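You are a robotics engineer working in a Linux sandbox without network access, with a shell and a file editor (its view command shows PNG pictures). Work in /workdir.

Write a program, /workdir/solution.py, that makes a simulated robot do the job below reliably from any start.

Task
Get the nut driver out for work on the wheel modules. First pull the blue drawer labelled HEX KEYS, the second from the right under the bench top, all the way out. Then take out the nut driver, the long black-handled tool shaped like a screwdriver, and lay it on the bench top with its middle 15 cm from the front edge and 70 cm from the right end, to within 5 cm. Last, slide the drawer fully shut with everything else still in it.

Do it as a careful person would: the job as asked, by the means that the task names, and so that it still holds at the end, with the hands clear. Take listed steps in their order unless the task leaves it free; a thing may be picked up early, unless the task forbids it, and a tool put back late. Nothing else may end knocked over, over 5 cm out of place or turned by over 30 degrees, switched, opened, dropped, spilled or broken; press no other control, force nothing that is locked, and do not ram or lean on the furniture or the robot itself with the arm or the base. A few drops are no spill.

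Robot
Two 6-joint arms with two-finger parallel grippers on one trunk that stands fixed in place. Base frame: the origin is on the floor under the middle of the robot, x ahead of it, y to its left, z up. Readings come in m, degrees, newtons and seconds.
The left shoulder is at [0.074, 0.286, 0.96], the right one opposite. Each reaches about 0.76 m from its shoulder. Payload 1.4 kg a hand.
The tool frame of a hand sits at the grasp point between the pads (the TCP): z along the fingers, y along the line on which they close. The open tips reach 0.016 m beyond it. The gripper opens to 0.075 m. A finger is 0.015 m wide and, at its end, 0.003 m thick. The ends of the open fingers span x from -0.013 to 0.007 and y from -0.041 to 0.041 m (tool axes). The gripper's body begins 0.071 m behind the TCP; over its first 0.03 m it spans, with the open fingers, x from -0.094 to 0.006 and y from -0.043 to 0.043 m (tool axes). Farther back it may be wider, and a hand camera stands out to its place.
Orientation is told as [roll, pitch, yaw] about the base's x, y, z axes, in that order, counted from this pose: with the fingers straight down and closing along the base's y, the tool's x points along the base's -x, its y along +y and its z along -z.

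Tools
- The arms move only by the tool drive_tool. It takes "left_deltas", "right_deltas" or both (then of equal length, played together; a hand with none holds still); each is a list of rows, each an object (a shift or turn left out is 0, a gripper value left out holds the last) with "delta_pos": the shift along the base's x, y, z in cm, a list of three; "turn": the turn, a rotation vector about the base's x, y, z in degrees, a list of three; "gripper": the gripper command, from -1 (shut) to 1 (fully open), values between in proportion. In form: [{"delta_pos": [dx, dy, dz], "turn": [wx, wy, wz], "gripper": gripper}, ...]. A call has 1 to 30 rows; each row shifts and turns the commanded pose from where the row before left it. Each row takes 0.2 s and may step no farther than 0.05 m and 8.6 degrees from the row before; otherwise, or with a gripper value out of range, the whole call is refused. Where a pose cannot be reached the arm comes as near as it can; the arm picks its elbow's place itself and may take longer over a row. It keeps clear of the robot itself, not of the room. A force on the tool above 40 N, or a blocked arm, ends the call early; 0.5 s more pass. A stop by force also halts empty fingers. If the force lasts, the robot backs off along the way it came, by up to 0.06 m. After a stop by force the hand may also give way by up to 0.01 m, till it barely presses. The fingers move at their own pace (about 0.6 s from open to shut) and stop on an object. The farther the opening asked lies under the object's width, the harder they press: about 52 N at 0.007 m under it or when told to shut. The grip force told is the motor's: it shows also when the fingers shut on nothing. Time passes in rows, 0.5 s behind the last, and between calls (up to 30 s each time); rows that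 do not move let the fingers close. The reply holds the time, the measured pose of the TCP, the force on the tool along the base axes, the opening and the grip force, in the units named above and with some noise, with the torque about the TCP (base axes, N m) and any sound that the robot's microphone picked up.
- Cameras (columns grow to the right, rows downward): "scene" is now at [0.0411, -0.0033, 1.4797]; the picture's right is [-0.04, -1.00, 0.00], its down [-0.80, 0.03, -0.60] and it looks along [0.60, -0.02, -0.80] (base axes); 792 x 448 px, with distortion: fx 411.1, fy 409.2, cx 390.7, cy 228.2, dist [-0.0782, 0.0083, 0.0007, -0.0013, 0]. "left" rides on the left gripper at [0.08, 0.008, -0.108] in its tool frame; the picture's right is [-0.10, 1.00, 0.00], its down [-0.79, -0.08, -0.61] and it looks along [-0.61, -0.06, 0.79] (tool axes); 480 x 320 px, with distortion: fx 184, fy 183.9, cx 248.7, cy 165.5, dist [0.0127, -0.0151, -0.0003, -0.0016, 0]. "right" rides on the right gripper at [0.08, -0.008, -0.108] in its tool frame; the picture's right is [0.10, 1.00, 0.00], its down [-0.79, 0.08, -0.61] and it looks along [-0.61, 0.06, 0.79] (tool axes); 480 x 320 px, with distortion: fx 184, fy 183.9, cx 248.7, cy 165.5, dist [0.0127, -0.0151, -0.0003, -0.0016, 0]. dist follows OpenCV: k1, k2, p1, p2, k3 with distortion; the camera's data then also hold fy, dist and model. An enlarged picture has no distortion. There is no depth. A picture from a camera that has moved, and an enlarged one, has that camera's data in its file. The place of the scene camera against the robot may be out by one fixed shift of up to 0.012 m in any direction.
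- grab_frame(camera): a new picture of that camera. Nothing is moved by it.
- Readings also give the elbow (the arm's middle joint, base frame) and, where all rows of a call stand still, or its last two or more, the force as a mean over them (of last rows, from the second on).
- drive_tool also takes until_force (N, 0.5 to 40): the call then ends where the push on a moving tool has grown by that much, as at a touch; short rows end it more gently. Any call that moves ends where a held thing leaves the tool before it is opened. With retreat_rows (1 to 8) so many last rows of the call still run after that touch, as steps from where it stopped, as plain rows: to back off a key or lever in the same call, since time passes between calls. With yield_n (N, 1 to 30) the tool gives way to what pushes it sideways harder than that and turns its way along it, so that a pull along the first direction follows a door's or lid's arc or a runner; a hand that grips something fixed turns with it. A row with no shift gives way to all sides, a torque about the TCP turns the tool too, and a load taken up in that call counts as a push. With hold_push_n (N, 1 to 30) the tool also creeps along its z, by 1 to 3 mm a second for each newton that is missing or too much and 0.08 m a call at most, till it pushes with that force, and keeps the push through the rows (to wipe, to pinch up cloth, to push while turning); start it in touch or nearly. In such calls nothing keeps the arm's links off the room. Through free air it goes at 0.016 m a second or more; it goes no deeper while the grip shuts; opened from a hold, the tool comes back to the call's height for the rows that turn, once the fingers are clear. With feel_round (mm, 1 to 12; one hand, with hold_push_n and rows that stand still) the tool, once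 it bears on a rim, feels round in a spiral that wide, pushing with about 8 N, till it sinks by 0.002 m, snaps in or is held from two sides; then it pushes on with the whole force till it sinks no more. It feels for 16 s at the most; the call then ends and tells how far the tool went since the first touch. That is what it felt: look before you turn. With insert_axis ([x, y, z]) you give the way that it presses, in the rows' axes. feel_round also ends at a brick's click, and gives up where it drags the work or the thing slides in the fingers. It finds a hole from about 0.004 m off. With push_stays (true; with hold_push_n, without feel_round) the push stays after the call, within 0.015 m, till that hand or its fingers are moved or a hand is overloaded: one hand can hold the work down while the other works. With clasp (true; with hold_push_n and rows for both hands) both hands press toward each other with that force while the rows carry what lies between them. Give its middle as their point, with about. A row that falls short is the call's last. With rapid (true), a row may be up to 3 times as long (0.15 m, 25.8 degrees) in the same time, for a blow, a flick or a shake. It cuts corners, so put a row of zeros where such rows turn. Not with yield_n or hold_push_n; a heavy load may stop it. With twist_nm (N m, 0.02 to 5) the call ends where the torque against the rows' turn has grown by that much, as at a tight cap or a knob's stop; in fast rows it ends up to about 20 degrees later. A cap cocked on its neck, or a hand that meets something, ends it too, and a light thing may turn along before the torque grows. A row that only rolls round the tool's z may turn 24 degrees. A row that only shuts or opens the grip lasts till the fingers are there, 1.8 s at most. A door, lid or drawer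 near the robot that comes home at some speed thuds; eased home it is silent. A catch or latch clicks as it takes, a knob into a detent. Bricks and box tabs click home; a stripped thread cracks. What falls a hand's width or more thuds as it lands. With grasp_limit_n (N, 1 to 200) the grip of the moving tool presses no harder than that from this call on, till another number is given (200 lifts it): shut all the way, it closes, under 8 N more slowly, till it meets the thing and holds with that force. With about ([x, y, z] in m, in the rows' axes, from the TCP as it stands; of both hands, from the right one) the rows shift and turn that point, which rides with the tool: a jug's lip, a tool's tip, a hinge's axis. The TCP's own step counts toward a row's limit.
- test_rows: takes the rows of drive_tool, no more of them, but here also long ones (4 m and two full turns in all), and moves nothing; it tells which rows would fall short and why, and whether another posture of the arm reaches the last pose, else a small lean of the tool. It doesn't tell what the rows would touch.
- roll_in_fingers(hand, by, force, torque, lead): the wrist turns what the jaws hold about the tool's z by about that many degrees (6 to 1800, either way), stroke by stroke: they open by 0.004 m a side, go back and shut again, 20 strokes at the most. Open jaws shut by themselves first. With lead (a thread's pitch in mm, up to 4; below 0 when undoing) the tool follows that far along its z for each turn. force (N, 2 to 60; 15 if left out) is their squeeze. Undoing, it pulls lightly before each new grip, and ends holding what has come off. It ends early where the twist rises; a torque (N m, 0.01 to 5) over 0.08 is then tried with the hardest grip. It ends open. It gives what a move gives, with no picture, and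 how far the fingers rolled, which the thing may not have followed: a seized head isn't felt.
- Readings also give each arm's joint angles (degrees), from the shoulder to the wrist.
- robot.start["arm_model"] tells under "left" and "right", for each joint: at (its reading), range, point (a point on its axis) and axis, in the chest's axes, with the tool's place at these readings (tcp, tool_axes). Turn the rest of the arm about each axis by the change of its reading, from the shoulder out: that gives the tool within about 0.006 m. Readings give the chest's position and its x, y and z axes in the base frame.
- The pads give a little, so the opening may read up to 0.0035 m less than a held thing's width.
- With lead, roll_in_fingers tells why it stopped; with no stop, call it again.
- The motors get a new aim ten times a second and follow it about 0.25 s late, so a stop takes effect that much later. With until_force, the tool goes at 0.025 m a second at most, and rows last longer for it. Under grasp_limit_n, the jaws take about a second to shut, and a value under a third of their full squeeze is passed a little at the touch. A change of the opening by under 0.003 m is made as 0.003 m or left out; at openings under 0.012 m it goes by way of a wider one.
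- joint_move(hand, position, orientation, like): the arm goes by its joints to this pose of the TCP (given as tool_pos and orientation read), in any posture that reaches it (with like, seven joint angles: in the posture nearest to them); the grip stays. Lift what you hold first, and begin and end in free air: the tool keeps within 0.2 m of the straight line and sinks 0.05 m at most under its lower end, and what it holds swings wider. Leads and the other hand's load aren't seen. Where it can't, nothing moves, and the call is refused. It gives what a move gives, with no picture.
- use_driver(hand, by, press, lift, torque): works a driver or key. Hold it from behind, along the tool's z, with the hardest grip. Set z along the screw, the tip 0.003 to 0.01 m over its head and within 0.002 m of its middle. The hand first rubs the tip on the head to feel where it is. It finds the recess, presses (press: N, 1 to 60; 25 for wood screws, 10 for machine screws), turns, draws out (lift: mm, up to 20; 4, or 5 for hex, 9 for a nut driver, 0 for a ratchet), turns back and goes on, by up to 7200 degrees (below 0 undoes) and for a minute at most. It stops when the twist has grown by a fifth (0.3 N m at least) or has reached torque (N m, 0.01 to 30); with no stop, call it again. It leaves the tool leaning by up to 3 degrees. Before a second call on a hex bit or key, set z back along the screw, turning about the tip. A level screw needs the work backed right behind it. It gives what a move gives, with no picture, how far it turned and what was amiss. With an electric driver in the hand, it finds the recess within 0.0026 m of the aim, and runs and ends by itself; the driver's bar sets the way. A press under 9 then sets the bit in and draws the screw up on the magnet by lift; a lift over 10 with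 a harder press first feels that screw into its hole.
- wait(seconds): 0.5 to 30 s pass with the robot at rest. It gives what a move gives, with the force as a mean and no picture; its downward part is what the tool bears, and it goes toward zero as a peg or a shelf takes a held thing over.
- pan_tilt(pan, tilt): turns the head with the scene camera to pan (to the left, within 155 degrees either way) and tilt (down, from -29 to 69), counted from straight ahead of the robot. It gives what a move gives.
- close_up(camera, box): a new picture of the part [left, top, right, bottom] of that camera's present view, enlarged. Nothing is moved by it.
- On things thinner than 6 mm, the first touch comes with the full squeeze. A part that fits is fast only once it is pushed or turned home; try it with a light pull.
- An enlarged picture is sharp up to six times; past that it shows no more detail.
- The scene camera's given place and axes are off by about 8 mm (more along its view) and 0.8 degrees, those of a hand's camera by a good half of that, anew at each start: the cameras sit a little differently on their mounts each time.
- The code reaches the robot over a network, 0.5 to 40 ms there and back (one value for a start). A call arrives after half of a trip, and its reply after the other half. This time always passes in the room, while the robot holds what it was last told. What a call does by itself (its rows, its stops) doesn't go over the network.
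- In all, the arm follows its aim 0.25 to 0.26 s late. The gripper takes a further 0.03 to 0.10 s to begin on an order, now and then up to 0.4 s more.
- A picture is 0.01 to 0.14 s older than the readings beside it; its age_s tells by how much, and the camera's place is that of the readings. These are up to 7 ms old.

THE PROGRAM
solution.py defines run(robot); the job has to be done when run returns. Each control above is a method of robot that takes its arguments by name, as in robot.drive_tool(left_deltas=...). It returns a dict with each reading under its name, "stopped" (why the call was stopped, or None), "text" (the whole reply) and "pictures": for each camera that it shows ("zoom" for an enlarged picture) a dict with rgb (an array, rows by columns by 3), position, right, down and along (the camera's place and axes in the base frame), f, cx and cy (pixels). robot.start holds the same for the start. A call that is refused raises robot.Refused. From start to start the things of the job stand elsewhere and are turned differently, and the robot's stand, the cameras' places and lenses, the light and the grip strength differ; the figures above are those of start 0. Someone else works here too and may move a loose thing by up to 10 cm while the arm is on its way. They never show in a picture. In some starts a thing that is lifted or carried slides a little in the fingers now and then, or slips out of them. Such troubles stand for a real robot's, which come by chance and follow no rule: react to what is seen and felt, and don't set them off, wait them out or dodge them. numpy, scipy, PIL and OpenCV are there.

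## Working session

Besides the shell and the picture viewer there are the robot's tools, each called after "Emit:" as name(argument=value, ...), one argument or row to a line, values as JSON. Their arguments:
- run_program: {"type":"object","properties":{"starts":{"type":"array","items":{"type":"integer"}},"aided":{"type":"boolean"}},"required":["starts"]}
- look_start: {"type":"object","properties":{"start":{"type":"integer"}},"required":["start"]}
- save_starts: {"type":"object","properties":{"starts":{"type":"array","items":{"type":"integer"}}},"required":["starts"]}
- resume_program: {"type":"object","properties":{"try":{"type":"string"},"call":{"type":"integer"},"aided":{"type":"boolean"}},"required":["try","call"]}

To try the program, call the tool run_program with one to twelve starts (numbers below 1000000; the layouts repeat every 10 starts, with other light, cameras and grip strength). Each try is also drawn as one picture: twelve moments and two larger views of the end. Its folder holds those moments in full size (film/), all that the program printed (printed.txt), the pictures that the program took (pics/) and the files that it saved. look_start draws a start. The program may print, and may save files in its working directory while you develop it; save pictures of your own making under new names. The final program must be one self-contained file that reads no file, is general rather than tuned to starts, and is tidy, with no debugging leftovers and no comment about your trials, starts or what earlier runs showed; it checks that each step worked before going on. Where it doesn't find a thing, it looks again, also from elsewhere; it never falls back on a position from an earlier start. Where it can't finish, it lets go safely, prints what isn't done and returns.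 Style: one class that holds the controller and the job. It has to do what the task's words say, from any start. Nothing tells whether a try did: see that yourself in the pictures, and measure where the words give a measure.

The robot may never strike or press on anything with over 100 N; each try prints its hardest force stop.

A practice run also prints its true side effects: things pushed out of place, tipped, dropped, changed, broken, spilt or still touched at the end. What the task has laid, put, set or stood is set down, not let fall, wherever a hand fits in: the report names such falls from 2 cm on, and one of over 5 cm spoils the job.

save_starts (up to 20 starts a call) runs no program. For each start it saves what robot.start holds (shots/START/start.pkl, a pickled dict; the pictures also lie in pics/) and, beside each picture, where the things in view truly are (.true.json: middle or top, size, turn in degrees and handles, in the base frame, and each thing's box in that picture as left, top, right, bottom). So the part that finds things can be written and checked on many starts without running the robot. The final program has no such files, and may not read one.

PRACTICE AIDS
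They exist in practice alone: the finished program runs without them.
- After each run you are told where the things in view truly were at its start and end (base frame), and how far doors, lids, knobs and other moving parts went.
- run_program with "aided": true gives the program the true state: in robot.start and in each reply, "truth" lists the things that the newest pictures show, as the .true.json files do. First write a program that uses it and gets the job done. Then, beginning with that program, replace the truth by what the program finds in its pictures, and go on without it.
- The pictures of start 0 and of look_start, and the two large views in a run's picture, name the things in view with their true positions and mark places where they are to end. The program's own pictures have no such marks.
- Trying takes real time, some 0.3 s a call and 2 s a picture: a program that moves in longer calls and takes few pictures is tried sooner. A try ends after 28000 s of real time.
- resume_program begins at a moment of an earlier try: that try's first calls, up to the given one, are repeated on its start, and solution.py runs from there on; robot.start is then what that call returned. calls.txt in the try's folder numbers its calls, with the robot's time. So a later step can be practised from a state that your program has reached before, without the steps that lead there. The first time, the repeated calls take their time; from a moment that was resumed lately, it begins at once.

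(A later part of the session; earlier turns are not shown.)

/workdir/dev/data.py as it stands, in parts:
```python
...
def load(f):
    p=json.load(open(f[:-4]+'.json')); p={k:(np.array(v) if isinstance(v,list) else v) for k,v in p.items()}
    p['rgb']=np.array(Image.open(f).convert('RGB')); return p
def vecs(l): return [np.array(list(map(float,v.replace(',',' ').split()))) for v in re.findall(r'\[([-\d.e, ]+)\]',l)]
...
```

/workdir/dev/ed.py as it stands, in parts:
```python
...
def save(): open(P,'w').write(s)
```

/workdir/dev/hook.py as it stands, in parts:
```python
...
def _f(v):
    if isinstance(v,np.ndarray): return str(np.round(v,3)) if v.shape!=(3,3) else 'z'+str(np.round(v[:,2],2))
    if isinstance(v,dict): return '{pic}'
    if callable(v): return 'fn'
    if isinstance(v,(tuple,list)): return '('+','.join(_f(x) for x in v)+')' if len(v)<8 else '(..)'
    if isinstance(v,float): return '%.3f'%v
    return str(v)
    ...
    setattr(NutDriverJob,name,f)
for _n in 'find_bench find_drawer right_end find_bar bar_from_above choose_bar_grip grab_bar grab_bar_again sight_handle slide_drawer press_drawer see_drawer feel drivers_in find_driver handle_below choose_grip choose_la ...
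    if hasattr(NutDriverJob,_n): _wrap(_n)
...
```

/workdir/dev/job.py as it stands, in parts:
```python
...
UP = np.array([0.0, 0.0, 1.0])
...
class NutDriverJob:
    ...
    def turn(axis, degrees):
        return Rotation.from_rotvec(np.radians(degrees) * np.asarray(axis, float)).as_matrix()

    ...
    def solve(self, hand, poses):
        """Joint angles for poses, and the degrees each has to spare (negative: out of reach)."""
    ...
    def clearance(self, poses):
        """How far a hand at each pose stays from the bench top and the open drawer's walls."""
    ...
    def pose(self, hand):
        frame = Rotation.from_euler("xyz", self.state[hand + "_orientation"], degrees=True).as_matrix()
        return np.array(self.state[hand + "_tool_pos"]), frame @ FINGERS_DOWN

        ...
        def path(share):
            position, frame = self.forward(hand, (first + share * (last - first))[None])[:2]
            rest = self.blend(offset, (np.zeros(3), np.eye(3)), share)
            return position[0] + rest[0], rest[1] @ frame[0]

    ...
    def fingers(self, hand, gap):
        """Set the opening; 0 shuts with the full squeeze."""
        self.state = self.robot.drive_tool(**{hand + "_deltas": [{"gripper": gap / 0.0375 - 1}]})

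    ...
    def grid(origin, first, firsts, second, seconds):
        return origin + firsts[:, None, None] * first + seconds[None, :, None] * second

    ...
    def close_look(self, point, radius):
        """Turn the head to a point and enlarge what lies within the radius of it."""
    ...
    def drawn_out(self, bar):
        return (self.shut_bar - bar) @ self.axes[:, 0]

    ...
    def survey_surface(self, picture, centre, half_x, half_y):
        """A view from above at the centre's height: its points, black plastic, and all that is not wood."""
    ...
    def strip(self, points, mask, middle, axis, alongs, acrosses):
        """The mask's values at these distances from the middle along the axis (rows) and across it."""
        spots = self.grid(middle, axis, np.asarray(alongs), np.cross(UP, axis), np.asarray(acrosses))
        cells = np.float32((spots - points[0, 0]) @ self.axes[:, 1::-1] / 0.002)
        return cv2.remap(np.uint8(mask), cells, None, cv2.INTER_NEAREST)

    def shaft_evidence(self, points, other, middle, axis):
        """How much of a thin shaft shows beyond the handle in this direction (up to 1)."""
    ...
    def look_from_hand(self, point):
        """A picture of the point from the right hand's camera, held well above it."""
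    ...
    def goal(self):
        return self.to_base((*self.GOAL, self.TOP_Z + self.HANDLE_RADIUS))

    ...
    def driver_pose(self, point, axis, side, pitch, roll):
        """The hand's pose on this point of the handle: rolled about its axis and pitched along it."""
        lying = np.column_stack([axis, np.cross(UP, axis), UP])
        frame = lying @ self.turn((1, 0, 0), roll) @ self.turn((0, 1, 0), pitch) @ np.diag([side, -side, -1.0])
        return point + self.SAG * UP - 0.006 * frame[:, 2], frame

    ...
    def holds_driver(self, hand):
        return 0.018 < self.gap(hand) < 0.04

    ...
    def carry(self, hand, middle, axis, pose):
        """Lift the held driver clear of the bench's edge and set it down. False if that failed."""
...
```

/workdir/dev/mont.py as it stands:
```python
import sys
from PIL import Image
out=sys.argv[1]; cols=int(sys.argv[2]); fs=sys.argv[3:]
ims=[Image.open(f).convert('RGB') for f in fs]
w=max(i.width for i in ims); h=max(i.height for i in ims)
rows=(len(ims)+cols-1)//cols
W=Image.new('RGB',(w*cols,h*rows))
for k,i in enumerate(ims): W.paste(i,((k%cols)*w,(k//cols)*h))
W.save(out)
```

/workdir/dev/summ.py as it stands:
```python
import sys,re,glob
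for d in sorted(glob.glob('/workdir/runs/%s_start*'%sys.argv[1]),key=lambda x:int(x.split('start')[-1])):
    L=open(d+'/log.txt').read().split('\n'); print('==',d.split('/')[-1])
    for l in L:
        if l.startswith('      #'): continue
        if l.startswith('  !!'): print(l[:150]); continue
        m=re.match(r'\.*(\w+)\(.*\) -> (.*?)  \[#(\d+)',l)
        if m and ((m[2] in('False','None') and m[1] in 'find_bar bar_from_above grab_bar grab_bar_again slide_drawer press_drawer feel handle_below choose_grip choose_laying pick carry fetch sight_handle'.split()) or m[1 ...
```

```bash
cd /workdir; for s in 22 26; do echo == $s; grep -vE '^      #' runs/016_start$s/log.txt | grep -vE 'park|find_bar|bar_from' | cut -c1-250; done
```

```text
== 22
.right_end({pic}) -> None  [#6 0.0s]
.right_end({pic}) -> None  [#6 0.0s]
.right_end({pic}) -> None  [#11 0.0s]
.right_end({pic}) -> -0.514  [#11 0.0s]
find_bench() -> None  [#12 1.6s]
eye [0. 0. 0.] corner [-0.02  -0.713  0.   ] yaw -45.53911927869473 goal [ 0.584 -0.33   0.875]
find_drawer() -> None  [#16 0.4s]
eye [ 0.     0.    -0.014] corner [-0.02  -0.699  0.   ] yaw -45.53911927869473 goal [ 0.585 -0.316  0.875]
choose_bar_grip() -> None  [#16 0.1s]
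grip (1, 0)
..feel(left,[ 0.658 -0.671 -0.342],0.070) -> True  [#27 0.0s]
.grab_bar() -> True  [#28 0.4s]
.slide_drawer([-0.7    0.714 -0.   ],0.388) -> True  [#32 0.1s]
.feel(left,[-0.7    0.714 -0.   ],0.060,0.002) -> True  [#56 0.1s]
      truth driver [0.479, 0.043, 0.704] [[0.527, -0.006, 0.704]] 135.0 0
.see_drawer(0.400) -> [0.343 0.233 0.724]  [#63 0.2s]
out 0.40000000000000013
open_drawer() -> None  [#63 1.1s]
      truth driver [0.479, 0.043, 0.704] [[0.527, -0.006, 0.704]] 135.0 0
..drivers_in(([0.537 0.035 0.704],0.234,0.240),False) -> ((1.975,[ 0.536 -0.02   0.704],[-0.77   0.638  0.   ]))  [#65 0.8s]
.find_driver(([0.537 0.035 0.704],0.234,0.240)) -> ([ 0.536 -0.02   0.704],[-0.77   0.638  0.   ],True)  [#65 0.8s]
..choose_grip(right,[ 0.536 -0.02   0.704],[-0.77   0.638  0.   ]) -> (-1,20,-5)  [#65 0.4s]
      truth driver [0.479, 0.043, 0.704] [[0.527, -0.006, 0.704]] 135.0 0
..choose_laying(right,(-1,20,-5),[-0.77   0.638  0.   ],[ 0.585 -0.316  0.875]) -> ([0.009 1.    0.   ],-20)  [#67 0.8s]
      truth driver [0.479, 0.043, 0.704] [[0.527, -0.006, 0.704]] 135.0 0
....handle_below(right,[ 0.536 -0.02   0.716],[-0.77   0.638  0.   ],0.060) -> ([ 0.509 -0.002  0.716],[-0.733  0.68  -0.   ])  [#71 0.1s]
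      truth driver [0.479, 0.043, 0.704] [[0.527, -0.006, 0.704]] 135.0 0
....handle_below(right,[ 0.509 -0.002  0.716],[-0.733  0.68  -0.   ],0.025) -> ([0.511 0.    0.716],[-0.734  0.679  0.   ])  [#73 0.1s]
...sight_handle(right,[ 0.536 -0.02   0.704],[-0.77   0.638  0.   ],(-1,20,-5)) -> ([0.512 0.003 0.704],[-0.734  0.679  0.   ])  [#73 0.4s]
...feel(right,[ 0.307 -0.172 -0.936],0.050) -> True  [#90 0.1s]
..pick(right,[ 0.536 -0.02   0.704],[-0.77   0.638  0.   ],(-1,20,-5)) -> ([0.512 0.003 0.704],[-0.734  0.679  0.   ])  [#91 0.5s]
...feel(right,[-0. -0. -1.],0.070) -> True  [#109 0.1s]
..carry(right,[0.512 0.003 0.704],[-0.734  0.679  0.   ],([ 0.582 -0.369  0.892],z[ 0.32 -0.35 -0.88])) -> True  [#110 0.3s]
.fetch([ 0.536 -0.02   0.704],[-0.77   0.638  0.   ],True) -> True  [#114 2.4s]
      truth driver [0.592, -0.328, 0.875] [[0.589, -0.396, 0.875]] 87.0 22
..drivers_in(([ 0.585 -0.316  0.875],0.200,0.300),False) -> ((1.983,[ 0.589 -0.409  0.875],[-0.072  0.997  0.   ]))  [#116 1.0s]
.find_driver(([ 0.585 -0.316  0.875],0.200,0.300),([0.537 0.035 0.704],0.234,0.240)) -> ([ 0.589 -0.409  0.875],[-0.072  0.997  0.   ],True)  [#116 1.0s]
..choose_grip(right,[ 0.589 -0.409  0.875],[-0.072  0.997  0.   ]) -> (1,0,-25)  [#116 0.5s]
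      truth driver [0.592, -0.328, 0.875] [[0.589, -0.396, 0.875]] 87.0 22
..choose_laying(right,(1,0,-25),[-0.072  0.997  0.   ],[ 0.585 -0.316  0.875]) -> ([0.009 1.    0.   ],-20)  [#118 0.9s]
      truth driver [0.592, -0.328, 0.875] [[0.589, -0.396, 0.875]] 87.0 22
....handle_below(right,[ 0.589 -0.409  0.887],[-0.072  0.997  0.   ],0.060) -> ([ 0.587 -0.391  0.887],[-0.037  0.999 -0.   ])  [#122 0.2s]
      truth driver [0.592, -0.328, 0.875] [[0.589, -0.396, 0.875]] 87.0 22
....handle_below(right,[ 0.587 -0.391  0.887],[-0.037  0.999 -0.   ],0.025) -> ([ 0.587 -0.391  0.887],[-0.061  0.998 -0.   ])  [#124 0.2s]
...sight_handle(right,[ 0.589 -0.409  0.875],[-0.072  0.997  0.   ],(1,0,-25)) -> ([ 0.588 -0.392  0.875],[-0.061  0.998 -0.   ])  [#124 0.5s]
...feel(right,[ 0.422  0.026 -0.906],0.050) -> True  [#138 0.1s]
..pick(right,[ 0.589 -0.409  0.875],[-0.072  0.997  0.   ],(1,0,-25)) -> ([ 0.588 -0.392  0.875],[-0.061  0.998 -0.   ])  [#139 0.6s]
...feel(right,[-0. -0. -1.],0.070) -> True  [#155 0.1s]
..carry(right,[ 0.588 -0.392  0.875],[-0.061  0.998 -0.   ],([ 0.581 -0.349  0.893],z[ 0.34 -0.   -0.94])) -> True  [#156 0.3s]
.fetch([ 0.589 -0.409  0.875],[-0.072  0.997  0.   ],True) -> True  [#160 2.6s]
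      truth driver [0.583, -0.299, 0.875] [[0.577, -0.367, 0.875]] 84.0 0
..drivers_in(([ 0.585 -0.316  0.875],0.200,0.300),False) -> ((1.981,[ 0.577 -0.38   0.875],[-0.005  1.     0.   ]))  [#162 0.9s]
.find_driver(([ 0.585 -0.316  0.875],0.200,0.300),([0.537 0.035 0.704],0.234,0.240)) -> ([ 0.577 -0.38   0.875],[-0.005  1.     0.   ],True)  [#162 0.9s]
lay_out_driver() -> None  [#162 7.7s]
      truth driver [0.583, -0.299, 0.875] [[0.577, -0.367, 0.875]] 84.0 0
.see_drawer(0.400) -> [0.338 0.229 0.724]  [#164 0.2s]
out 0.40020157994300043
      truth driver [0.583, -0.299, 0.875] [[0.577, -0.367, 0.875]] 84.0 0
..feel(left,[ 0.262 -0.267 -0.927],0.036) -> False  [#181 0.1s]
.grab_bar() -> True  [#182 0.4s]
.slide_drawer([ 0.7   -0.714  0.   ],0.384) -> True  [#186 0.1s]
      truth driver [0.583, -0.299, 0.875] [[0.577, -0.367, 0.875]] 84.0 0
.see_drawer(0.010) -> [ 0.59  -0.042  0.724]  [#193 0.2s]
out 0.030605918071629296
..feel(right,[ 0.7   -0.714  0.   ],0.101,0.002) -> True  [#243 0.3s]
.press_drawer() -> True  [#247 0.8s]
      truth driver [0.583, -0.299, 0.875] [[0.577, -0.367, 0.875]] 84.0 0
.see_drawer(0.010) -> [ 0.612 -0.062  0.724]  [#249 0.2s]
out 0.0007222779200287559
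shut_drawer() -> None  [#249 2.3s]
      truth driver [0.583, -0.299, 0.875] [[0.577, -0.367, 0.875]] 84.0 0
.drivers_in(([ 0.585 -0.316  0.875],0.200,0.300),False) -> ((1.981,[ 0.578 -0.38   0.875],[-0.  1.  0.]))  [#251 0.9s]
find_driver(([ 0.585 -0.316  0.875],0.200,0.300)) -> ([ 0.578 -0.38   0.875],[-0.  1.  0.],True)  [#251 0.9s]
== 26
.right_end({pic}) -> None  [#6 0.0s]
.right_end({pic}) -> None  [#6 0.0s]
.right_end({pic}) -> None  [#11 0.0s]
.right_end({pic}) -> -0.499  [#11 0.0s]
find_bench() -> None  [#12 1.6s]
eye [0. 0. 0.] corner [ 0.014 -0.722  0.   ] yaw -45.19061920194796 goal [ 0.616 -0.335  0.875]
find_drawer() -> None  [#16 0.5s]
eye [0.    0.    0.017] corner [ 0.014 -0.739  0.   ] yaw -45.19061920194796 goal [ 0.616 -0.352  0.875]
choose_bar_grip() -> None  [#16 0.1s]
grip (-1, 0)
..feel(left,[ 0.662 -0.667 -0.342],0.070) -> True  [#32 0.1s]
.grab_bar() -> True  [#33 0.4s]
.slide_drawer([-0.705  0.709 -0.   ],0.388) -> True  [#37 0.1s]
.feel(left,[-0.705  0.709 -0.   ],0.060,0.002) -> True  [#57 0.1s]
      truth driver [0.502, 0.014, 0.704] [[0.453, 0.062, 0.704]] -44.0 0
.see_drawer(0.400) -> [0.36  0.198 0.724]  [#64 0.2s]
out 0.3979725544123199
open_drawer() -> None  [#64 1.1s]
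      truth driver [0.502, 0.014, 0.704] [[0.453, 0.062, 0.704]] -44.0 0
..drivers_in(([ 0.559 -0.002  0.704],0.239,0.240),False) -> ((1.978,[0.462 0.052 0.704],[ 0.677 -0.736 -0.   ]))  [#66 1.1s]
.find_driver(([ 0.559 -0.002  0.704],0.239,0.240)) -> ([0.462 0.052 0.704],[ 0.677 -0.736 -0.   ],True)  [#66 1.1s]
..choose_grip(right,[0.462 0.052 0.704],[ 0.677 -0.736 -0.   ]) -> (-1,0,10)  [#66 0.5s]
..choose_laying(right,(-1,0,10),[ 0.677 -0.736 -0.   ],[ 0.616 -0.352  0.875]) -> ([-0.003 -1.     0.   ],25)  [#68 0.8s]
      truth driver [0.502, 0.014, 0.704] [[0.453, 0.062, 0.704]] -44.0 0
....handle_below(right,[0.462 0.052 0.716],[ 0.677 -0.736 -0.   ],0.060) -> ([0.455 0.06  0.716],[ 0.715 -0.699  0.   ])  [#72 0.1s]
      truth driver [0.502, 0.014, 0.704] [[0.453, 0.062, 0.704]] -44.0 0
....handle_below(right,[0.455 0.06  0.716],[ 0.715 -0.699  0.   ],0.025) -> ([0.454 0.061 0.716],[ 0.72  -0.694  0.   ])  [#74 0.1s]
...sight_handle(right,[0.462 0.052 0.704],[ 0.677 -0.736 -0.   ],(-1,0,10)) -> ([0.453 0.061 0.704],[ 0.72  -0.694  0.   ])  [#74 0.5s]
...feel(right,[ 0.12   0.125 -0.985],0.050) -> True  [#84 0.0s]
..pick(right,[0.462 0.052 0.704],[ 0.677 -0.736 -0.   ],(-1,0,10)) -> ([0.453 0.061 0.704],[ 0.72  -0.694  0.   ])  [#85 0.6s]
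  !! #88 stopped in row 12 (right hand): the held thing left the tool; the commanded pose is now the measured one | stopped
..carry(right,[0.453 0.061 0.704],[ 0.72  -0.694  0.   ],([ 0.605 -0.293  0.892],z[ 0.42 -0.   -0.91])) -> False  [#88 0.2s]
..let_go(right) -> None  [#91 0.2s]
.fetch([0.462 0.052 0.704],[ 0.677 -0.736 -0.   ],True) -> False  [#91 2.2s]
      truth driver [0.497, -0.115, 0.704] [[0.435, -0.088, 0.704]] -23.0 22
..drivers_in(([ 0.616 -0.352  0.875],0.200,0.300),False) -> ()  [#93 0.8s]
      truth driver [0.497, -0.115, 0.704] [[0.435, -0.088, 0.704]] -23.0 22
..drivers_in(([ 0.559 -0.002  0.704],0.239,0.240),False) -> ((1.762,[ 0.445 -0.106  0.704],[ 0.854 -0.52  -0.   ]))  [#95 1.0s]
.find_driver(([ 0.616 -0.352  0.875],0.200,0.300),([ 0.559 -0.002  0.704],0.239,0.240)) -> ([ 0.445 -0.106  0.704],[ 0.854 -0.52  -0.   ],True)  [#95 1.8s]
..choose_grip(right,[ 0.445 -0.106  0.704],[ 0.854 -0.52  -0.   ]) -> (-1,0,0)  [#95 0.3s]
      truth driver [0.497, -0.115, 0.704] [[0.435, -0.088, 0.704]] -23.0 22
..choose_laying(right,(-1,0,0),[ 0.854 -0.52  -0.   ],[ 0.616 -0.352  0.875]) -> ([-0.003 -1.     0.   ],25)  [#97 0.9s]
      truth driver [0.497, -0.115, 0.704] [[0.435, -0.088, 0.704]] -23.0 22
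....handle_below(right,[ 0.445 -0.106  0.716],[ 0.854 -0.52  -0.   ],0.060) -> ([ 0.447 -0.099  0.716],[ 0.83  -0.558 -0.   ])  [#101 0.2s]
      truth driver [0.497, -0.115, 0.704] [[0.435, -0.088, 0.704]] -23.0 22
....handle_below(right,[ 0.447 -0.099  0.716],[ 0.83  -0.558 -0.   ],0.025) -> ([ 0.446 -0.102  0.716],[ 0.776 -0.631  0.   ])  [#103 0.2s]
...sight_handle(right,[ 0.445 -0.106  0.704],[ 0.854 -0.52  -0.   ],(-1,0,0)) -> ([ 0.445 -0.104  0.704],[ 0.776 -0.631  0.   ])  [#103 0.6s]
...feel(right,[ 0.  0. -1.],0.050) -> True  [#108 0.0s]
..pick(right,[ 0.445 -0.106  0.704],[ 0.854 -0.52  -0.   ],(-1,0,0)) -> None  [#109 0.6s]
..let_go(right) -> None  [#113 0.3s]
.fetch([ 0.445 -0.106  0.704],[ 0.854 -0.52  -0.   ],True) -> False  [#113 2.1s]
      truth driver [0.497, -0.115, 0.704] [[0.435, -0.088, 0.704]] -23.0 22
..drivers_in(([ 0.616 -0.352  0.875],0.200,0.300),False) -> ()  [#115 1.0s]
      truth driver [0.497, -0.115, 0.704] [[0.435, -0.088, 0.704]] -23.0 22
..drivers_in(([ 0.559 -0.002  0.704],0.239,0.240),False) -> ((1.931,[ 0.441 -0.1    0.704],[ 0.907 -0.42   0.   ]))  [#117 1.2s]
.find_driver(([ 0.616 -0.352  0.875],0.200,0.300),([ 0.559 -0.002  0.704],0.239,0.240)) -> ([ 0.441 -0.1    0.704],[ 0.907 -0.42   0.   ],True)  [#117 2.1s]
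..choose_grip(right,[ 0.441 -0.1    0.704],[ 0.907 -0.42   0.   ]) -> (-1,0,0)  [#117 0.5s]
      truth driver [0.497, -0.115, 0.704] [[0.435, -0.088, 0.704]] -23.0 22
..choose_laying(right,(-1,0,0),[ 0.907 -0.42   0.   ],[ 0.616 -0.352  0.875]) -> ([-0.003 -1.     0.   ],25)  [#119 0.8s]
      truth driver [0.497, -0.115, 0.704] [[0.435, -0.088, 0.704]] -23.0 22
....handle_below(right,[ 0.441 -0.1    0.716],[ 0.907 -0.42   0.   ],0.060) -> ([ 0.441 -0.092  0.716],[ 0.926 -0.378  0.   ])  [#123 0.2s]
      truth driver [0.497, -0.115, 0.704] [[0.435, -0.088, 0.704]] -23.0 22
....handle_below(right,[ 0.441 -0.092  0.716],[ 0.926 -0.378  0.   ],0.025) -> ([ 0.44  -0.091  0.716],[ 0.92  -0.393  0.   ])  [#125 0.2s]
...sight_handle(right,[ 0.441 -0.1    0.704],[ 0.907 -0.42   0.   ],(-1,0,0)) -> ([ 0.439 -0.091  0.704],[ 0.92  -0.393  0.   ])  [#125 0.6s]
...feel(right,[ 0.  0. -1.],0.050) -> True  [#142 0.1s]
..pick(right,[ 0.441 -0.1    0.704],[ 0.907 -0.42   0.   ],(-1,0,0)) -> ([ 0.439 -0.091  0.704],[ 0.92  -0.393  0.   ])  [#143 0.7s]
...feel(right,[-0. -0. -1.],0.070) -> True  [#160 0.1s]
..carry(right,[ 0.439 -0.091  0.704],[ 0.92  -0.393  0.   ],([ 0.612 -0.294  0.892],z[ 0.42 -0.   -0.91])) -> True  [#161 0.3s]
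.fetch([ 0.441 -0.1    0.704],[ 0.907 -0.42   0.   ],True) -> True  [#165 2.6s]
      truth driver [0.618, -0.34, 0.875] [[0.618, -0.272, 0.875]] -90.0 0
..drivers_in(([ 0.616 -0.352  0.875],0.200,0.300),False) -> ((1.987,[ 0.626 -0.288  0.875],[-0.06  -0.998 -0.   ]))  [#167 0.7s]
.find_driver(([ 0.616 -0.352  0.875],0.200,0.300),([ 0.559 -0.002  0.704],0.239,0.240)) -> ([ 0.626 -0.288  0.875],[-0.06  -0.998 -0.   ],True)  [#167 0.7s]
lay_out_driver() -> None  [#167 12.8s]
      truth driver [0.618, -0.34, 0.875] [[0.618, -0.272, 0.875]] -90.0 0
.see_drawer(0.400) -> [0.358 0.197 0.724]  [#169 0.2s]
out 0.3979725236896553
.grab_bar_again(([0.33 0.18 0.72],z[ 0.3  -0.33 -0.89])) -> True  [#175 0.3s]
.slide_drawer([ 0.705 -0.709  0.   ],0.382) -> True  [#179 0.1s]
      truth driver [0.618, -0.34, 0.875] [[0.618, -0.272, 0.875]] -90.0 0
.see_drawer(0.010) -> [ 0.623 -0.071  0.724]  [#186 0.2s]
out 0.02157961837469071
  !! #223 heard: thud 
..feel(right,[ 0.705 -0.709  0.   ],0.092,0.002) -> True  [#235 0.3s]
.press_drawer() -> True  [#239 0.9s]
      truth driver [0.618, -0.34, 0.875] [[0.618, -0.272, 0.875]] -90.0 0
.see_drawer(0.010) -> [ 0.637 -0.087  0.724]  [#241 0.2s]
out 0.0006250735345024465
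shut_drawer() -> None  [#241 2.2s]
      truth driver [0.618, -0.34, 0.875] [[0.618, -0.272, 0.875]] -90.0 0
.drivers_in(([ 0.616 -0.352  0.875],0.200,0.300),False) -> ((1.985,[ 0.626 -0.288  0.875],[-0.052 -0.999 -0.   ]))  [#243 0.9s]
find_driver(([ 0.616 -0.352  0.875],0.200,0.300)) -> ([ 0.626 -0.288  0.875],[-0.052 -0.999 -0.   ],True)  [#243 0.9s]
```

```bash
cd /workdir; awk '/#84 t/,/#113 t/' runs/016_start26/log.txt | grep -E '^      #|!!' | cut -c1-170; ls runs/016_start26/pics | tr '\n' ' '
```

```text
      #84 t111.4 r n2 [0.4578, 0.0524, 0.7262] [10.1, 0.1, -44.3] F [-6.8, -6.3, 3.2] g 0.054 q [36 67  0 60 43 88 81]
      #85 t112.8 r n1 [0.4605, 0.0548, 0.7258] [10.7, 0.0, -44.2] F [0.1, -1.7, 3.6] g 0.03 q [36 68  0 59 43 88 81]
      #86 t114.8 r n7 [0.4521, 0.049, 0.7505] [8.4, 0.4, -44.1] F [-3.9, -3.1, -2.8] g 0.03 q [36 64  0 59 48 88 81]
      #87 t117.4 r n10 [0.4555, 0.0514, 0.9383] [19.4, -0.9, -44.1] F [-3.8, -3.6, -4.0] g 0.0292 q [36 44  0 56 60 88 80]
      #88 t120.8 r n17 [0.5778, -0.2088, 0.9512] [23.7, 0.0, -79.5] F [-4.0, -0.8, -1.3] g 0.0 q [ 4 37  0 66 53 88 84]
  !! #88 stopped in row 12 (right hand): the held thing left the tool; the commanded pose is now the measured one | stopped
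      #89 t121.9 r n1 [0.5778, -0.2088, 0.9513] [23.7, 0.0, -79.5] F [0.3, 0.3, 0.4] g 0.0704 q [ 4 37  0 66 53 88 84]
      #90 t123.5 r n5 [0.5603, -0.2116, 0.9946] [22.6, 0.1, -79.6] F [0.0, 0.2, -3.3] g 0.0704 q [ 4 34  0 61 62 88 84]
      #91 t127.7 r n18 [0.2528, -0.4807, 1.0203] [-11.0, -11.9, 1.1] F [3.5, -0.4, 1.0] g 0.0704 q [-36  -9   0 103  69  92 -36]
      #93 close_up {'camera': 'scene', 'box': [220, 57, 561, 398]}
      #95 close_up {'camera': 'scene', 'box': [235, 73, 545, 383]}
      #97 close_up {'camera': 'scene', 'box': [281, 119, 499, 337]}
      #98 t135.4 r n1 [0.252, -0.4802, 1.0202] [-11.0, -11.9, 0.9] F [3.2, -0.9, 1.9] g 0.0752 q [-36  -9   0 104  69  92 -36]
      #99 t139.5 r n17 [0.4526, -0.1136, 0.9567] [10.0, -6.7, -31.7] F [-8.9, -3.8, -2.5] g 0.0752 q [20 31  0 70 67 89 52]
      #100 t141.5 r n7 [0.4524, -0.1117, 0.8264] [0.4, -0.2, -31.2] F [-6.5, -2.7, 0.5] g 0.0752 q [21 48  0 72 60 90 52]
      #101 grab_frame {'camera': 'right'}
      #102 t142.8 r n3 [0.4579, -0.1048, 0.7726] [0.6, -0.2, -33.8] F [-6.4, -3.4, 1.1] g 0.0752 q [21 54  0 74 52 90 55]
      #103 grab_frame {'camera': 'right'}
      #104 t143.9 r n1 [0.4582, -0.1044, 0.7721] [0.7, -0.3, -33.7] F [-0.1, -0.3, 1.3] g 0.054 q [21 54  0 74 52 90 55]
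      #105 t145.4 r n5 [0.457, -0.1046, 0.7695] [1.9, -0.3, -38.6] F [0.9, 1.1, 12.8] g 0.054 q [21 52  0 78 48 89 60]
      #106 t146.3 r n2 [0.4568, -0.1047, 0.7694] [1.9, -0.2, -38.6] F [2.2, 0.5, 13.3] g 0.054 q [21 52  0 78 48 89 60]
      #107 t147.2 r n2 [0.4556, -0.1033, 0.769] [2.0, 0.3, -38.7] F [1.2, 0.4, 13.3] g 0.054 q [21 52  0 78 48 89 60]
      #108 t148.2 r n2 [0.4552, -0.1029, 0.7688] [2.0, 0.4, -38.7] F [1.0, 0.8, 14.2] g 0.054 q [21 52  0 78 48 89 60]
      #109 t149.3 r n1 [0.4494, -0.106, 0.7423] [1.0, 0.6, -38.9] F [-4.7, -1.1, 3.5] g 0.0 q [21 55  0 80 45 89 60]
      #110 t150.8 r n1 [0.4509, -0.1037, 0.7433] [1.7, 0.7, -38.8] F [1.1, 0.6, 0.7] g 0.0544 q [21 55  0 80 44 89 60]
      #111 t152.3 r n5 [0.444, -0.1097, 0.779] [-0.4, 0.7, -39.0] F [-0.4, -0.3, -2.3] g 0.0544 q [21 51  0 79 52 90 60]
      #112 t154.8 r n9 [0.4478, -0.1102, 0.9473] [6.2, -3.1, -39.2] F [1.0, -0.2, -2.9] g 0.0544 q [21 35  0 66 72 90 60]
      #113 t158.7 r n16 [0.2525, -0.4792, 1.0196] [-10.9, -11.4, 1.2] F [4.0, -0.7, 1.7] g 0.0544 q [-36  -8   0 103  69  92 -36]
000_left.json 000_left.png 000_right.json 000_right.png 000_scene.json 000_scene.png 005_scene.json 005_scene.png 007_scene.json 007_scene.png 011_scene.json 011_scene.png 013_scene.json 013_scene.png 017_zoom.json 017_zoom.png 019_zoom.json 019_zoom.png 024_left.json 024_left.png 077_zoom.json 077_zoom.png 079_zoom.json 079_zoom.png 082_zoom.json 082_zoom.png 087_right.json 087_right.png 089_right.json 089_right.png 112_zoom.json 112_zoom.png 114_zoom.json 114_zoom.png 116_zoom.json 116_zoom.png 121_right.json 121_right.png 124_right.json 124_right.png 138_zoom.json 138_zoom.png 140_zoom.json 140_zoom.png 142_zoom.json 142_zoom.png 147_right.json 147_right.png 149_right.json 149_right.png 196_zoom.json 196_zoom.png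 198_zoom.json 198_zoom.png 217_zoom.json 217_zoom.png 277_zoom.json 277_zoom.png 279_zoom.json 279_zoom.png 
```

```bash
cd /workdir/runs/016_start26/pics; python3 ../../../dev/mont.py /workdir/m1.png 3 114_zoom.png 121_right.png 124_right.png 140_zoom.png 147_right.png 149_right.png; python3 -c "
from PIL import Image; im=Image.open('/workdir/m1.png'); print(im.size)"
```

```text
(2376, 894)
```

View /workdir/m1.png

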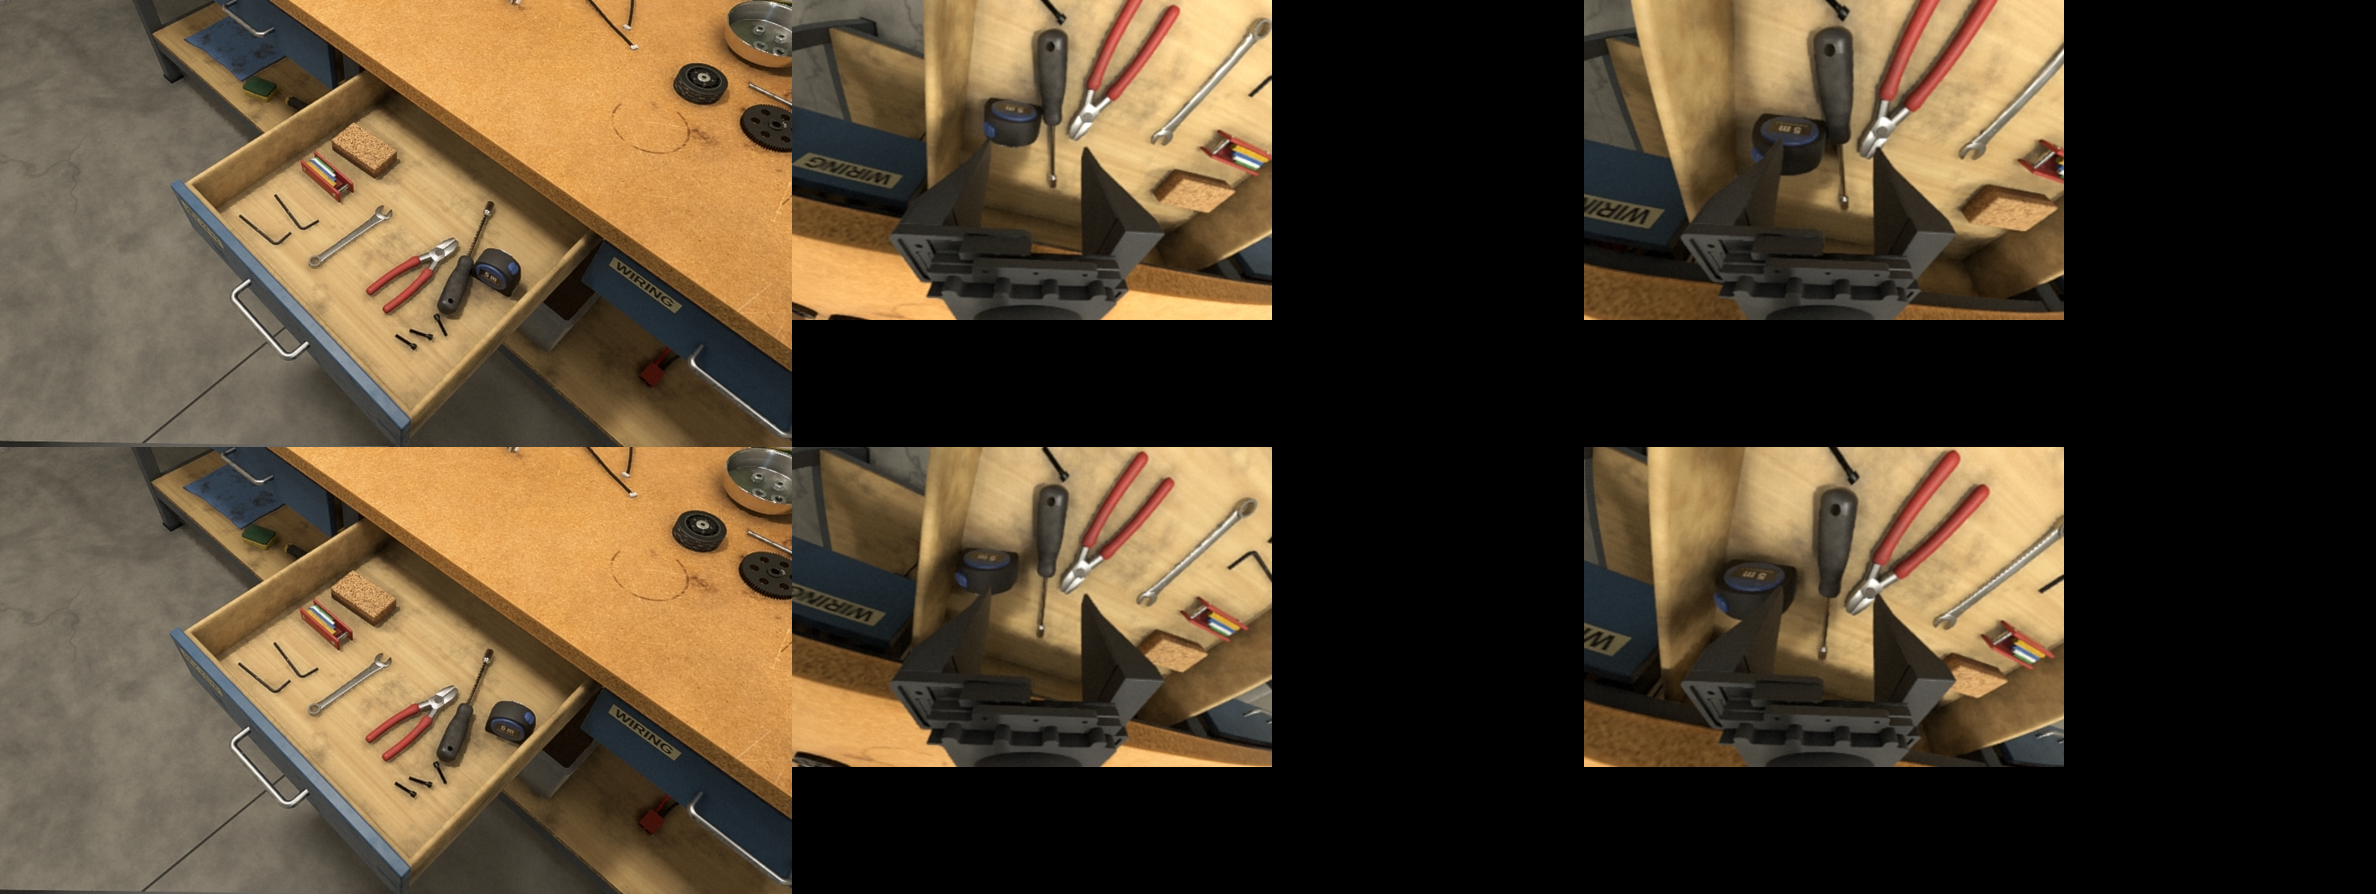

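```bash
cd /workdir; cat > /tmp/r.py <<'E'
import sys,re,glob; sys.path.insert(0,'dev')
from data import vecs
import numpy as np, off
j=off.mk(0)
for f in sorted(glob.glob('runs/01[0346]_start*/log.txt')):
    L=open(f).read().split('\n'); drv={}
    for l in L:
        m=re.match(r' +#(\d+) t\S+ r ',l)
        if m: drv[int(m[1])]=(vecs(l)[0],float(re.search(r' g (\S+)',l)[1]))
        m=re.match(r'\.*sight_handle\(right,.*\((-?\d+),(-?\d+),(-?\d+)\)\) -> (.*)  \[',l)
        if m: seen=vecs(m[4]); grip=tuple(map(int,m.groups()[:3]))
        m=re.match(r'\.*pick\(.* -> (.*)  \[#(\d+)',l)
        if m and int(m[2])-1 in drv and int(m[2]) in drv and seen and (drv[int(m[2])][1]<0.045):
            p,fr=j.driver_pose(seen[0]+0.01*seen[1],seen[1],*grip)
            print(f.split('/')[1],m[2],'short %.3f'%((p-drv[int(m[2])-1][0])@fr[:,2]),'gap',drv[int(m[2])][1],'z %.2f'%seen[0][2],grip)
E
python3 /tmp/r.py 2>&1 | tail -45
```

```text
016_start21 93 short -0.021 gap 0.0319 z 0.70 (-1, 20, 0)
016_start22 91 short -0.017 gap 0.0283 z 0.70 (-1, 20, -5)
016_start22 139 short -0.008 gap 0.0325 z 0.88 (1, 0, -25)
016_start23 91 short -0.013 gap 0.0285 z 0.70 (1, 10, -15)
016_start25 89 short 0.007 gap 0.0304 z 0.70 (-1, 0, 10)
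016_start26 85 short 0.005 gap 0.03 z 0.70 (-1, 0, 10)
016_start26 109 short 0.047 gap 0.0 z 0.70 (-1, 0, 0)
016_start26 143 short -0.016 gap 0.0312 z 0.70 (-1, 0, 0)
016_start28 86 short -0.002 gap 0.0298 z 0.70 (-1, 0, 15)
```

```bash
cd /workdir; cp dev/job.py dev/job_v3.py; cat > /tmp/e.py <<'E'
import sys; sys.path.insert(0,'dev'); from ed import rep,cut,save
rep("    GRIP_AT = 0.01\n","    GRIP_PLACES = (0.01, -0.01, -0.03)  # best balanced first\n")
rep("        self.last_hold = None\n","        self.last_hold = None\n        self.missed_places = []\n")
rep("self.drawn_out(self.bar) + 0.07, 0.002, least_push=22.0","self.drawn_out(self.bar) + 0.11, 0.002, least_push=22.0")
rep("self.drawn_out(self.bar) < 0.005:","self.drawn_out(self.bar) < 0.007:")
cut("    def driver_pose(","    def holds_driver(",'''    def driver_pose(self, middle, axis, place, side, pitch, roll):
        """The hand's pose at this place along the handle: rolled about its axis and pitched along it."""
        lying = np.column_stack([axis, np.cross(UP, axis), UP])
        frame = lying @ self.turn((1, 0, 0), roll) @ self.turn((0, 1, 0), pitch) @ np.diag([side, -side, -1.0])
        return middle + place * axis + self.SAG * UP - 0.006 * frame[:, 2], frame

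    def place_costs(self, middle, axis):
        """What speaks against each grip place: things where the fingers go, poor balance, earlier misses."""
        points, _, other = self.survey_surface(self.close_look(middle, 0.18), middle, 0.12, 0.12)
        costs = {}
        for place in self.GRIP_PLACES:
            crowding = self.strip(points, other, middle, axis, place + np.linspace(-0.012, 0.012, 13),
                                  (-0.037, -0.033, -0.029, 0.029, 0.033, 0.037)).mean()
            costs[place] = (40 * crowding + 250 * abs(place - self.GRIP_PLACES[0])
                            + 8 * self.missed_places.count(place))
        return costs

    def choose_grip(self, hand, middle, axis):
        """The most upright grip that the arm reaches with the hand clear of the furniture and other things."""
        costs = self.place_costs(middle, axis)
        grips = list(itertools.product(costs, (-1, 1), (0, -10, 10, -20, 20, -30, 30), range(-40, 41, 5)))
        poses = [self.driver_pose(middle, axis, *grip) for grip in grips]
        hovers = [(position - self.HOVERS[0] * frame[:, 2], frame) for position, frame in poses]
        aboves = [(position + 0.06 * UP, frame) for position, frame in hovers]
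        spare = self.solve(hand, poses + hovers)[1].reshape(2, -1).min(0)
        room = self.clearance(poses + hovers + aboves).reshape(3, -1).min(0)
        merit = (np.minimum(spare, 22.0) + 1000 * np.minimum(room, 0.03) * (middle[2] < self.TOP_Z)
                 - [costs[place] + 0.4 * abs(pitch) + 0.8 * abs(roll) for place, _, pitch, roll in grips])
        merit[(spare < 0.0) | (room < -0.003)] = -np.inf
        return grips[int(np.argmax(merit))] if np.isfinite(merit.max()) else None

    def choose_laying(self, hand, grip, old_axis):
        """The driver's axis and the hand's roll for laying it in its place, clear of other things."""
        spot = self.goal()
        points, _, other = self.survey_surface(self.close_look(spot, 0.25), spot, 0.2, 0.2)
        taken = points[cv2.morphologyEx(np.uint8(other), cv2.MORPH_OPEN, np.ones((3, 3), np.uint8)) > 0]
        layings, poses, costs = [], [], []
        for heading in range(0, 360, 15):
            axis = self.turn(UP, heading) @ self.axes[:, 0]
            middle = spot - self.MIDDLE * axis
            beyond = np.clip((taken - middle) @ axis, self.BUTT, self.TIP)[:, None] * axis
            free = np.linalg.norm(taken - middle - beyond, axis=1).min(initial=0.05)
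            turning = np.degrees(np.arccos(np.clip(axis @ old_axis, -1.0, 1.0)))
            for roll in range(-35, 36, 5):
                layings.append((axis, roll))
                poses.append(self.driver_pose(middle, axis, *grip[:3], roll))
                costs.append(0.5 * abs(roll) + 0.2 * abs(roll - grip[3]) + 0.04 * turning - 500 * free)
        hovers = [(position + 0.02 * UP - 0.05 * frame[:, 2], frame) for position, frame in poses]
        spare = self.solve(hand, poses + hovers)[1].reshape(2, -1).min(0)
        merit = np.where(spare > 0.0, np.minimum(spare, 22.0) - costs, -np.inf)
        return layings[int(np.argmax(merit))] if np.isfinite(merit.max()) else None

''')
rep("self.driver_pose(middle + self.GRIP_AT * axis, axis, *grip)","self.driver_pose(middle, axis, *grip)",2)
rep('''        self.fingers(hand, 0.0)
        return seen if self.holds_driver(hand) else None
''','''        if (position - self.pose(hand)[0]) @ frame[:, 2] < 0.028:  # else a finger stands on something
            self.fingers(hand, 0.0)
            if self.holds_driver(hand):
                return seen
        self.missed_places.append(grip[0])
        return None
''')
rep("self.choose_laying(hand, grip, axis, self.goal())","self.choose_laying(hand, grip, axis)")
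rep('''            held_at = (position + 0.006 * frame[:, 2] - gripped[0]) @ gripped[1]
            new_axis, roll = laying
            spot = self.goal() + self.arm_offset + (held_at - self.MIDDLE) * new_axis
            if self.carry(hand, *gripped, self.driver_pose(spot, new_axis, *grip[:2], roll)):
''','''            place = (position + 0.006 * frame[:, 2] - gripped[0]) @ gripped[1]
            new_axis, roll = laying
            new_middle = self.goal() + self.arm_offset - self.MIDDLE * new_axis
            if self.carry(hand, *gripped, self.driver_pose(new_middle, new_axis, place, *grip[1:3], roll)):
''')
save()
E
python3 /tmp/e.py; grep -n GRIP_AT dev/job.py; sed -i 's/choose_grip choose_laying pick/place_costs choose_grip choose_laying pick/' dev/hook.py; sed -i "s/    if isinstance(v,dict): return '{pic}'/    if isinstance(v,dict): return '{pic}' if 'rgb' in v else str({k:round(float(x),1) for k,x in v.items()})/" dev/hook.py; sed -i "s/m\[1\] in ('choose_grip','choose_laying')/m[1] in ('place_costs','choose_grip','choose_laying')/" dev/summ.py; cat dev/job.py dev/hook.py > solution.py; grep -n 'close_up' runs/016_start26/calls.txt | sed -n 1,10p | cut -c1-120; sed -n 88,96p runs/016_start26/calls.txt | cut -c1-120
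```

```text
14:14 21.0 s close_up
16:16 22.3 s close_up
64:64 86.9 s close_up
66:66 88.5 s close_up
68:68 91.5 s close_up
93:93 128.8 s close_up
95:95 131.0 s close_up
97:97 133.6 s close_up
115:115 159.7 s close_up
117:117 162.0 s close_up
88 120.8 s drive_tool
89 121.9 s drive_tool
90 123.5 s drive_tool
91 127.7 s drive_tool
92 128.8 s pan_tilt
93 128.8 s close_up
94 130.9 s pan_tilt
95 131.0 s close_up
96 133.6 s pan_tilt
```

```bash
cd /workdir; cat > /tmp/t.py <<'E'
import sys; sys.path.insert(0,'/workdir/dev')
from data import *; from job import *; import off,time
j=off.mk(6); a=np.radians(-45.19); d=np.array([np.cos(a),np.sin(a),0]); j.axes=np.column_stack([d,np.cross([0,0,1],d),[0,0,1]]); j.corner=np.array([0.014,-0.739,0]); j.bar=np.array([0.36,0.198,0.724])
for f,m,ax in (('079',[0.462,0.052,0.704],[0.677,-0.736,0]),('114',[0.445,-0.106,0.704],[0.854,-0.52,0]),('140',[0.441,-0.1,0.704],[0.907,-0.42,0])):
    p=load('runs/016_start26/pics/%s_zoom.png'%f); p['position']=p['position']+[0,0,0.017]; j.close_look=lambda *a:p
    t=time.time(); print(f,j.place_costs(np.array(m),np.array(ax)),j.choose_grip('right',np.array(m),np.array(ax)),time.time()-t)
E
python3 /tmp/t.py
```

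```text
079 {0.01: np.float64(20.0), -0.01: np.float64(22.435897435897438), -0.03: np.float64(13.58974358974359)} (-0.03, -1, 0, 10) 1.0279440879821777
114 {0.01: np.float64(13.333333333333332), -0.01: np.float64(9.615384615384617), -0.03: np.float64(10.0)} (0.01, -1, 0, 0) 0.9164202213287354
140 {0.01: np.float64(3.076923076923077), -0.01: np.float64(7.051282051282051), -0.03: np.float64(10.0)} (0.01, -1, 0, 0) 0.8324036598205566
```

```bash
cd /workdir; cat > /tmp/e.py <<'E'
import sys; sys.path.insert(0,'dev'); from ed import rep,cut,save
cut("    def place_costs(","    def choose_grip(","")
rep('''        """The most upright grip that the arm reaches with the hand clear of the furniture and other things."""
        costs = self.place_costs(middle, axis)
''','''        """The most upright grip that the arm reaches with the hand clear of the furniture."""
        costs = {place: 8 * rank + 24 * self.missed_places.count(place)
                 for rank, place in enumerate(self.GRIP_PLACES)}
''')
rep('''            if self.holds_driver(hand):
                return seen
''','''            if self.holds_driver(hand):
                self.missed_places.clear()
                return seen
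''')
cut("    def strip(","    def look_from_hand(",'''    def shaft_evidence(self, points, other, middle, axis):
        """How much of a thin shaft shows beyond the handle in this direction (up to 1)."""
        alongs, acrosses = np.arange(0.07, self.TIP - 0.01, 0.002), np.array([-0.016, -0.003, 0.0, 0.003, 0.016])
        best = 0.0
        for swerve in range(-6, 7, 2):
            way = self.turn(UP, swerve) @ axis
            spots = self.grid(middle, way, alongs, np.cross(UP, way), acrosses)
            cells = np.float32((spots - points[0, 0]) @ self.axes[:, 1::-1] / 0.002)
            marks = cv2.remap(np.uint8(other), cells, None, cv2.INTER_NEAREST)
            best = max(best, marks[:, 1:4].max(1).mean() - marks[:, ::4].min(1).mean())
        return best

''')
save()
E
python3 /tmp/e.py; cat dev/job.py dev/hook.py > solution.py; python3 -c "import solution"; rm -f log.txt
```

```text
(no output)
```

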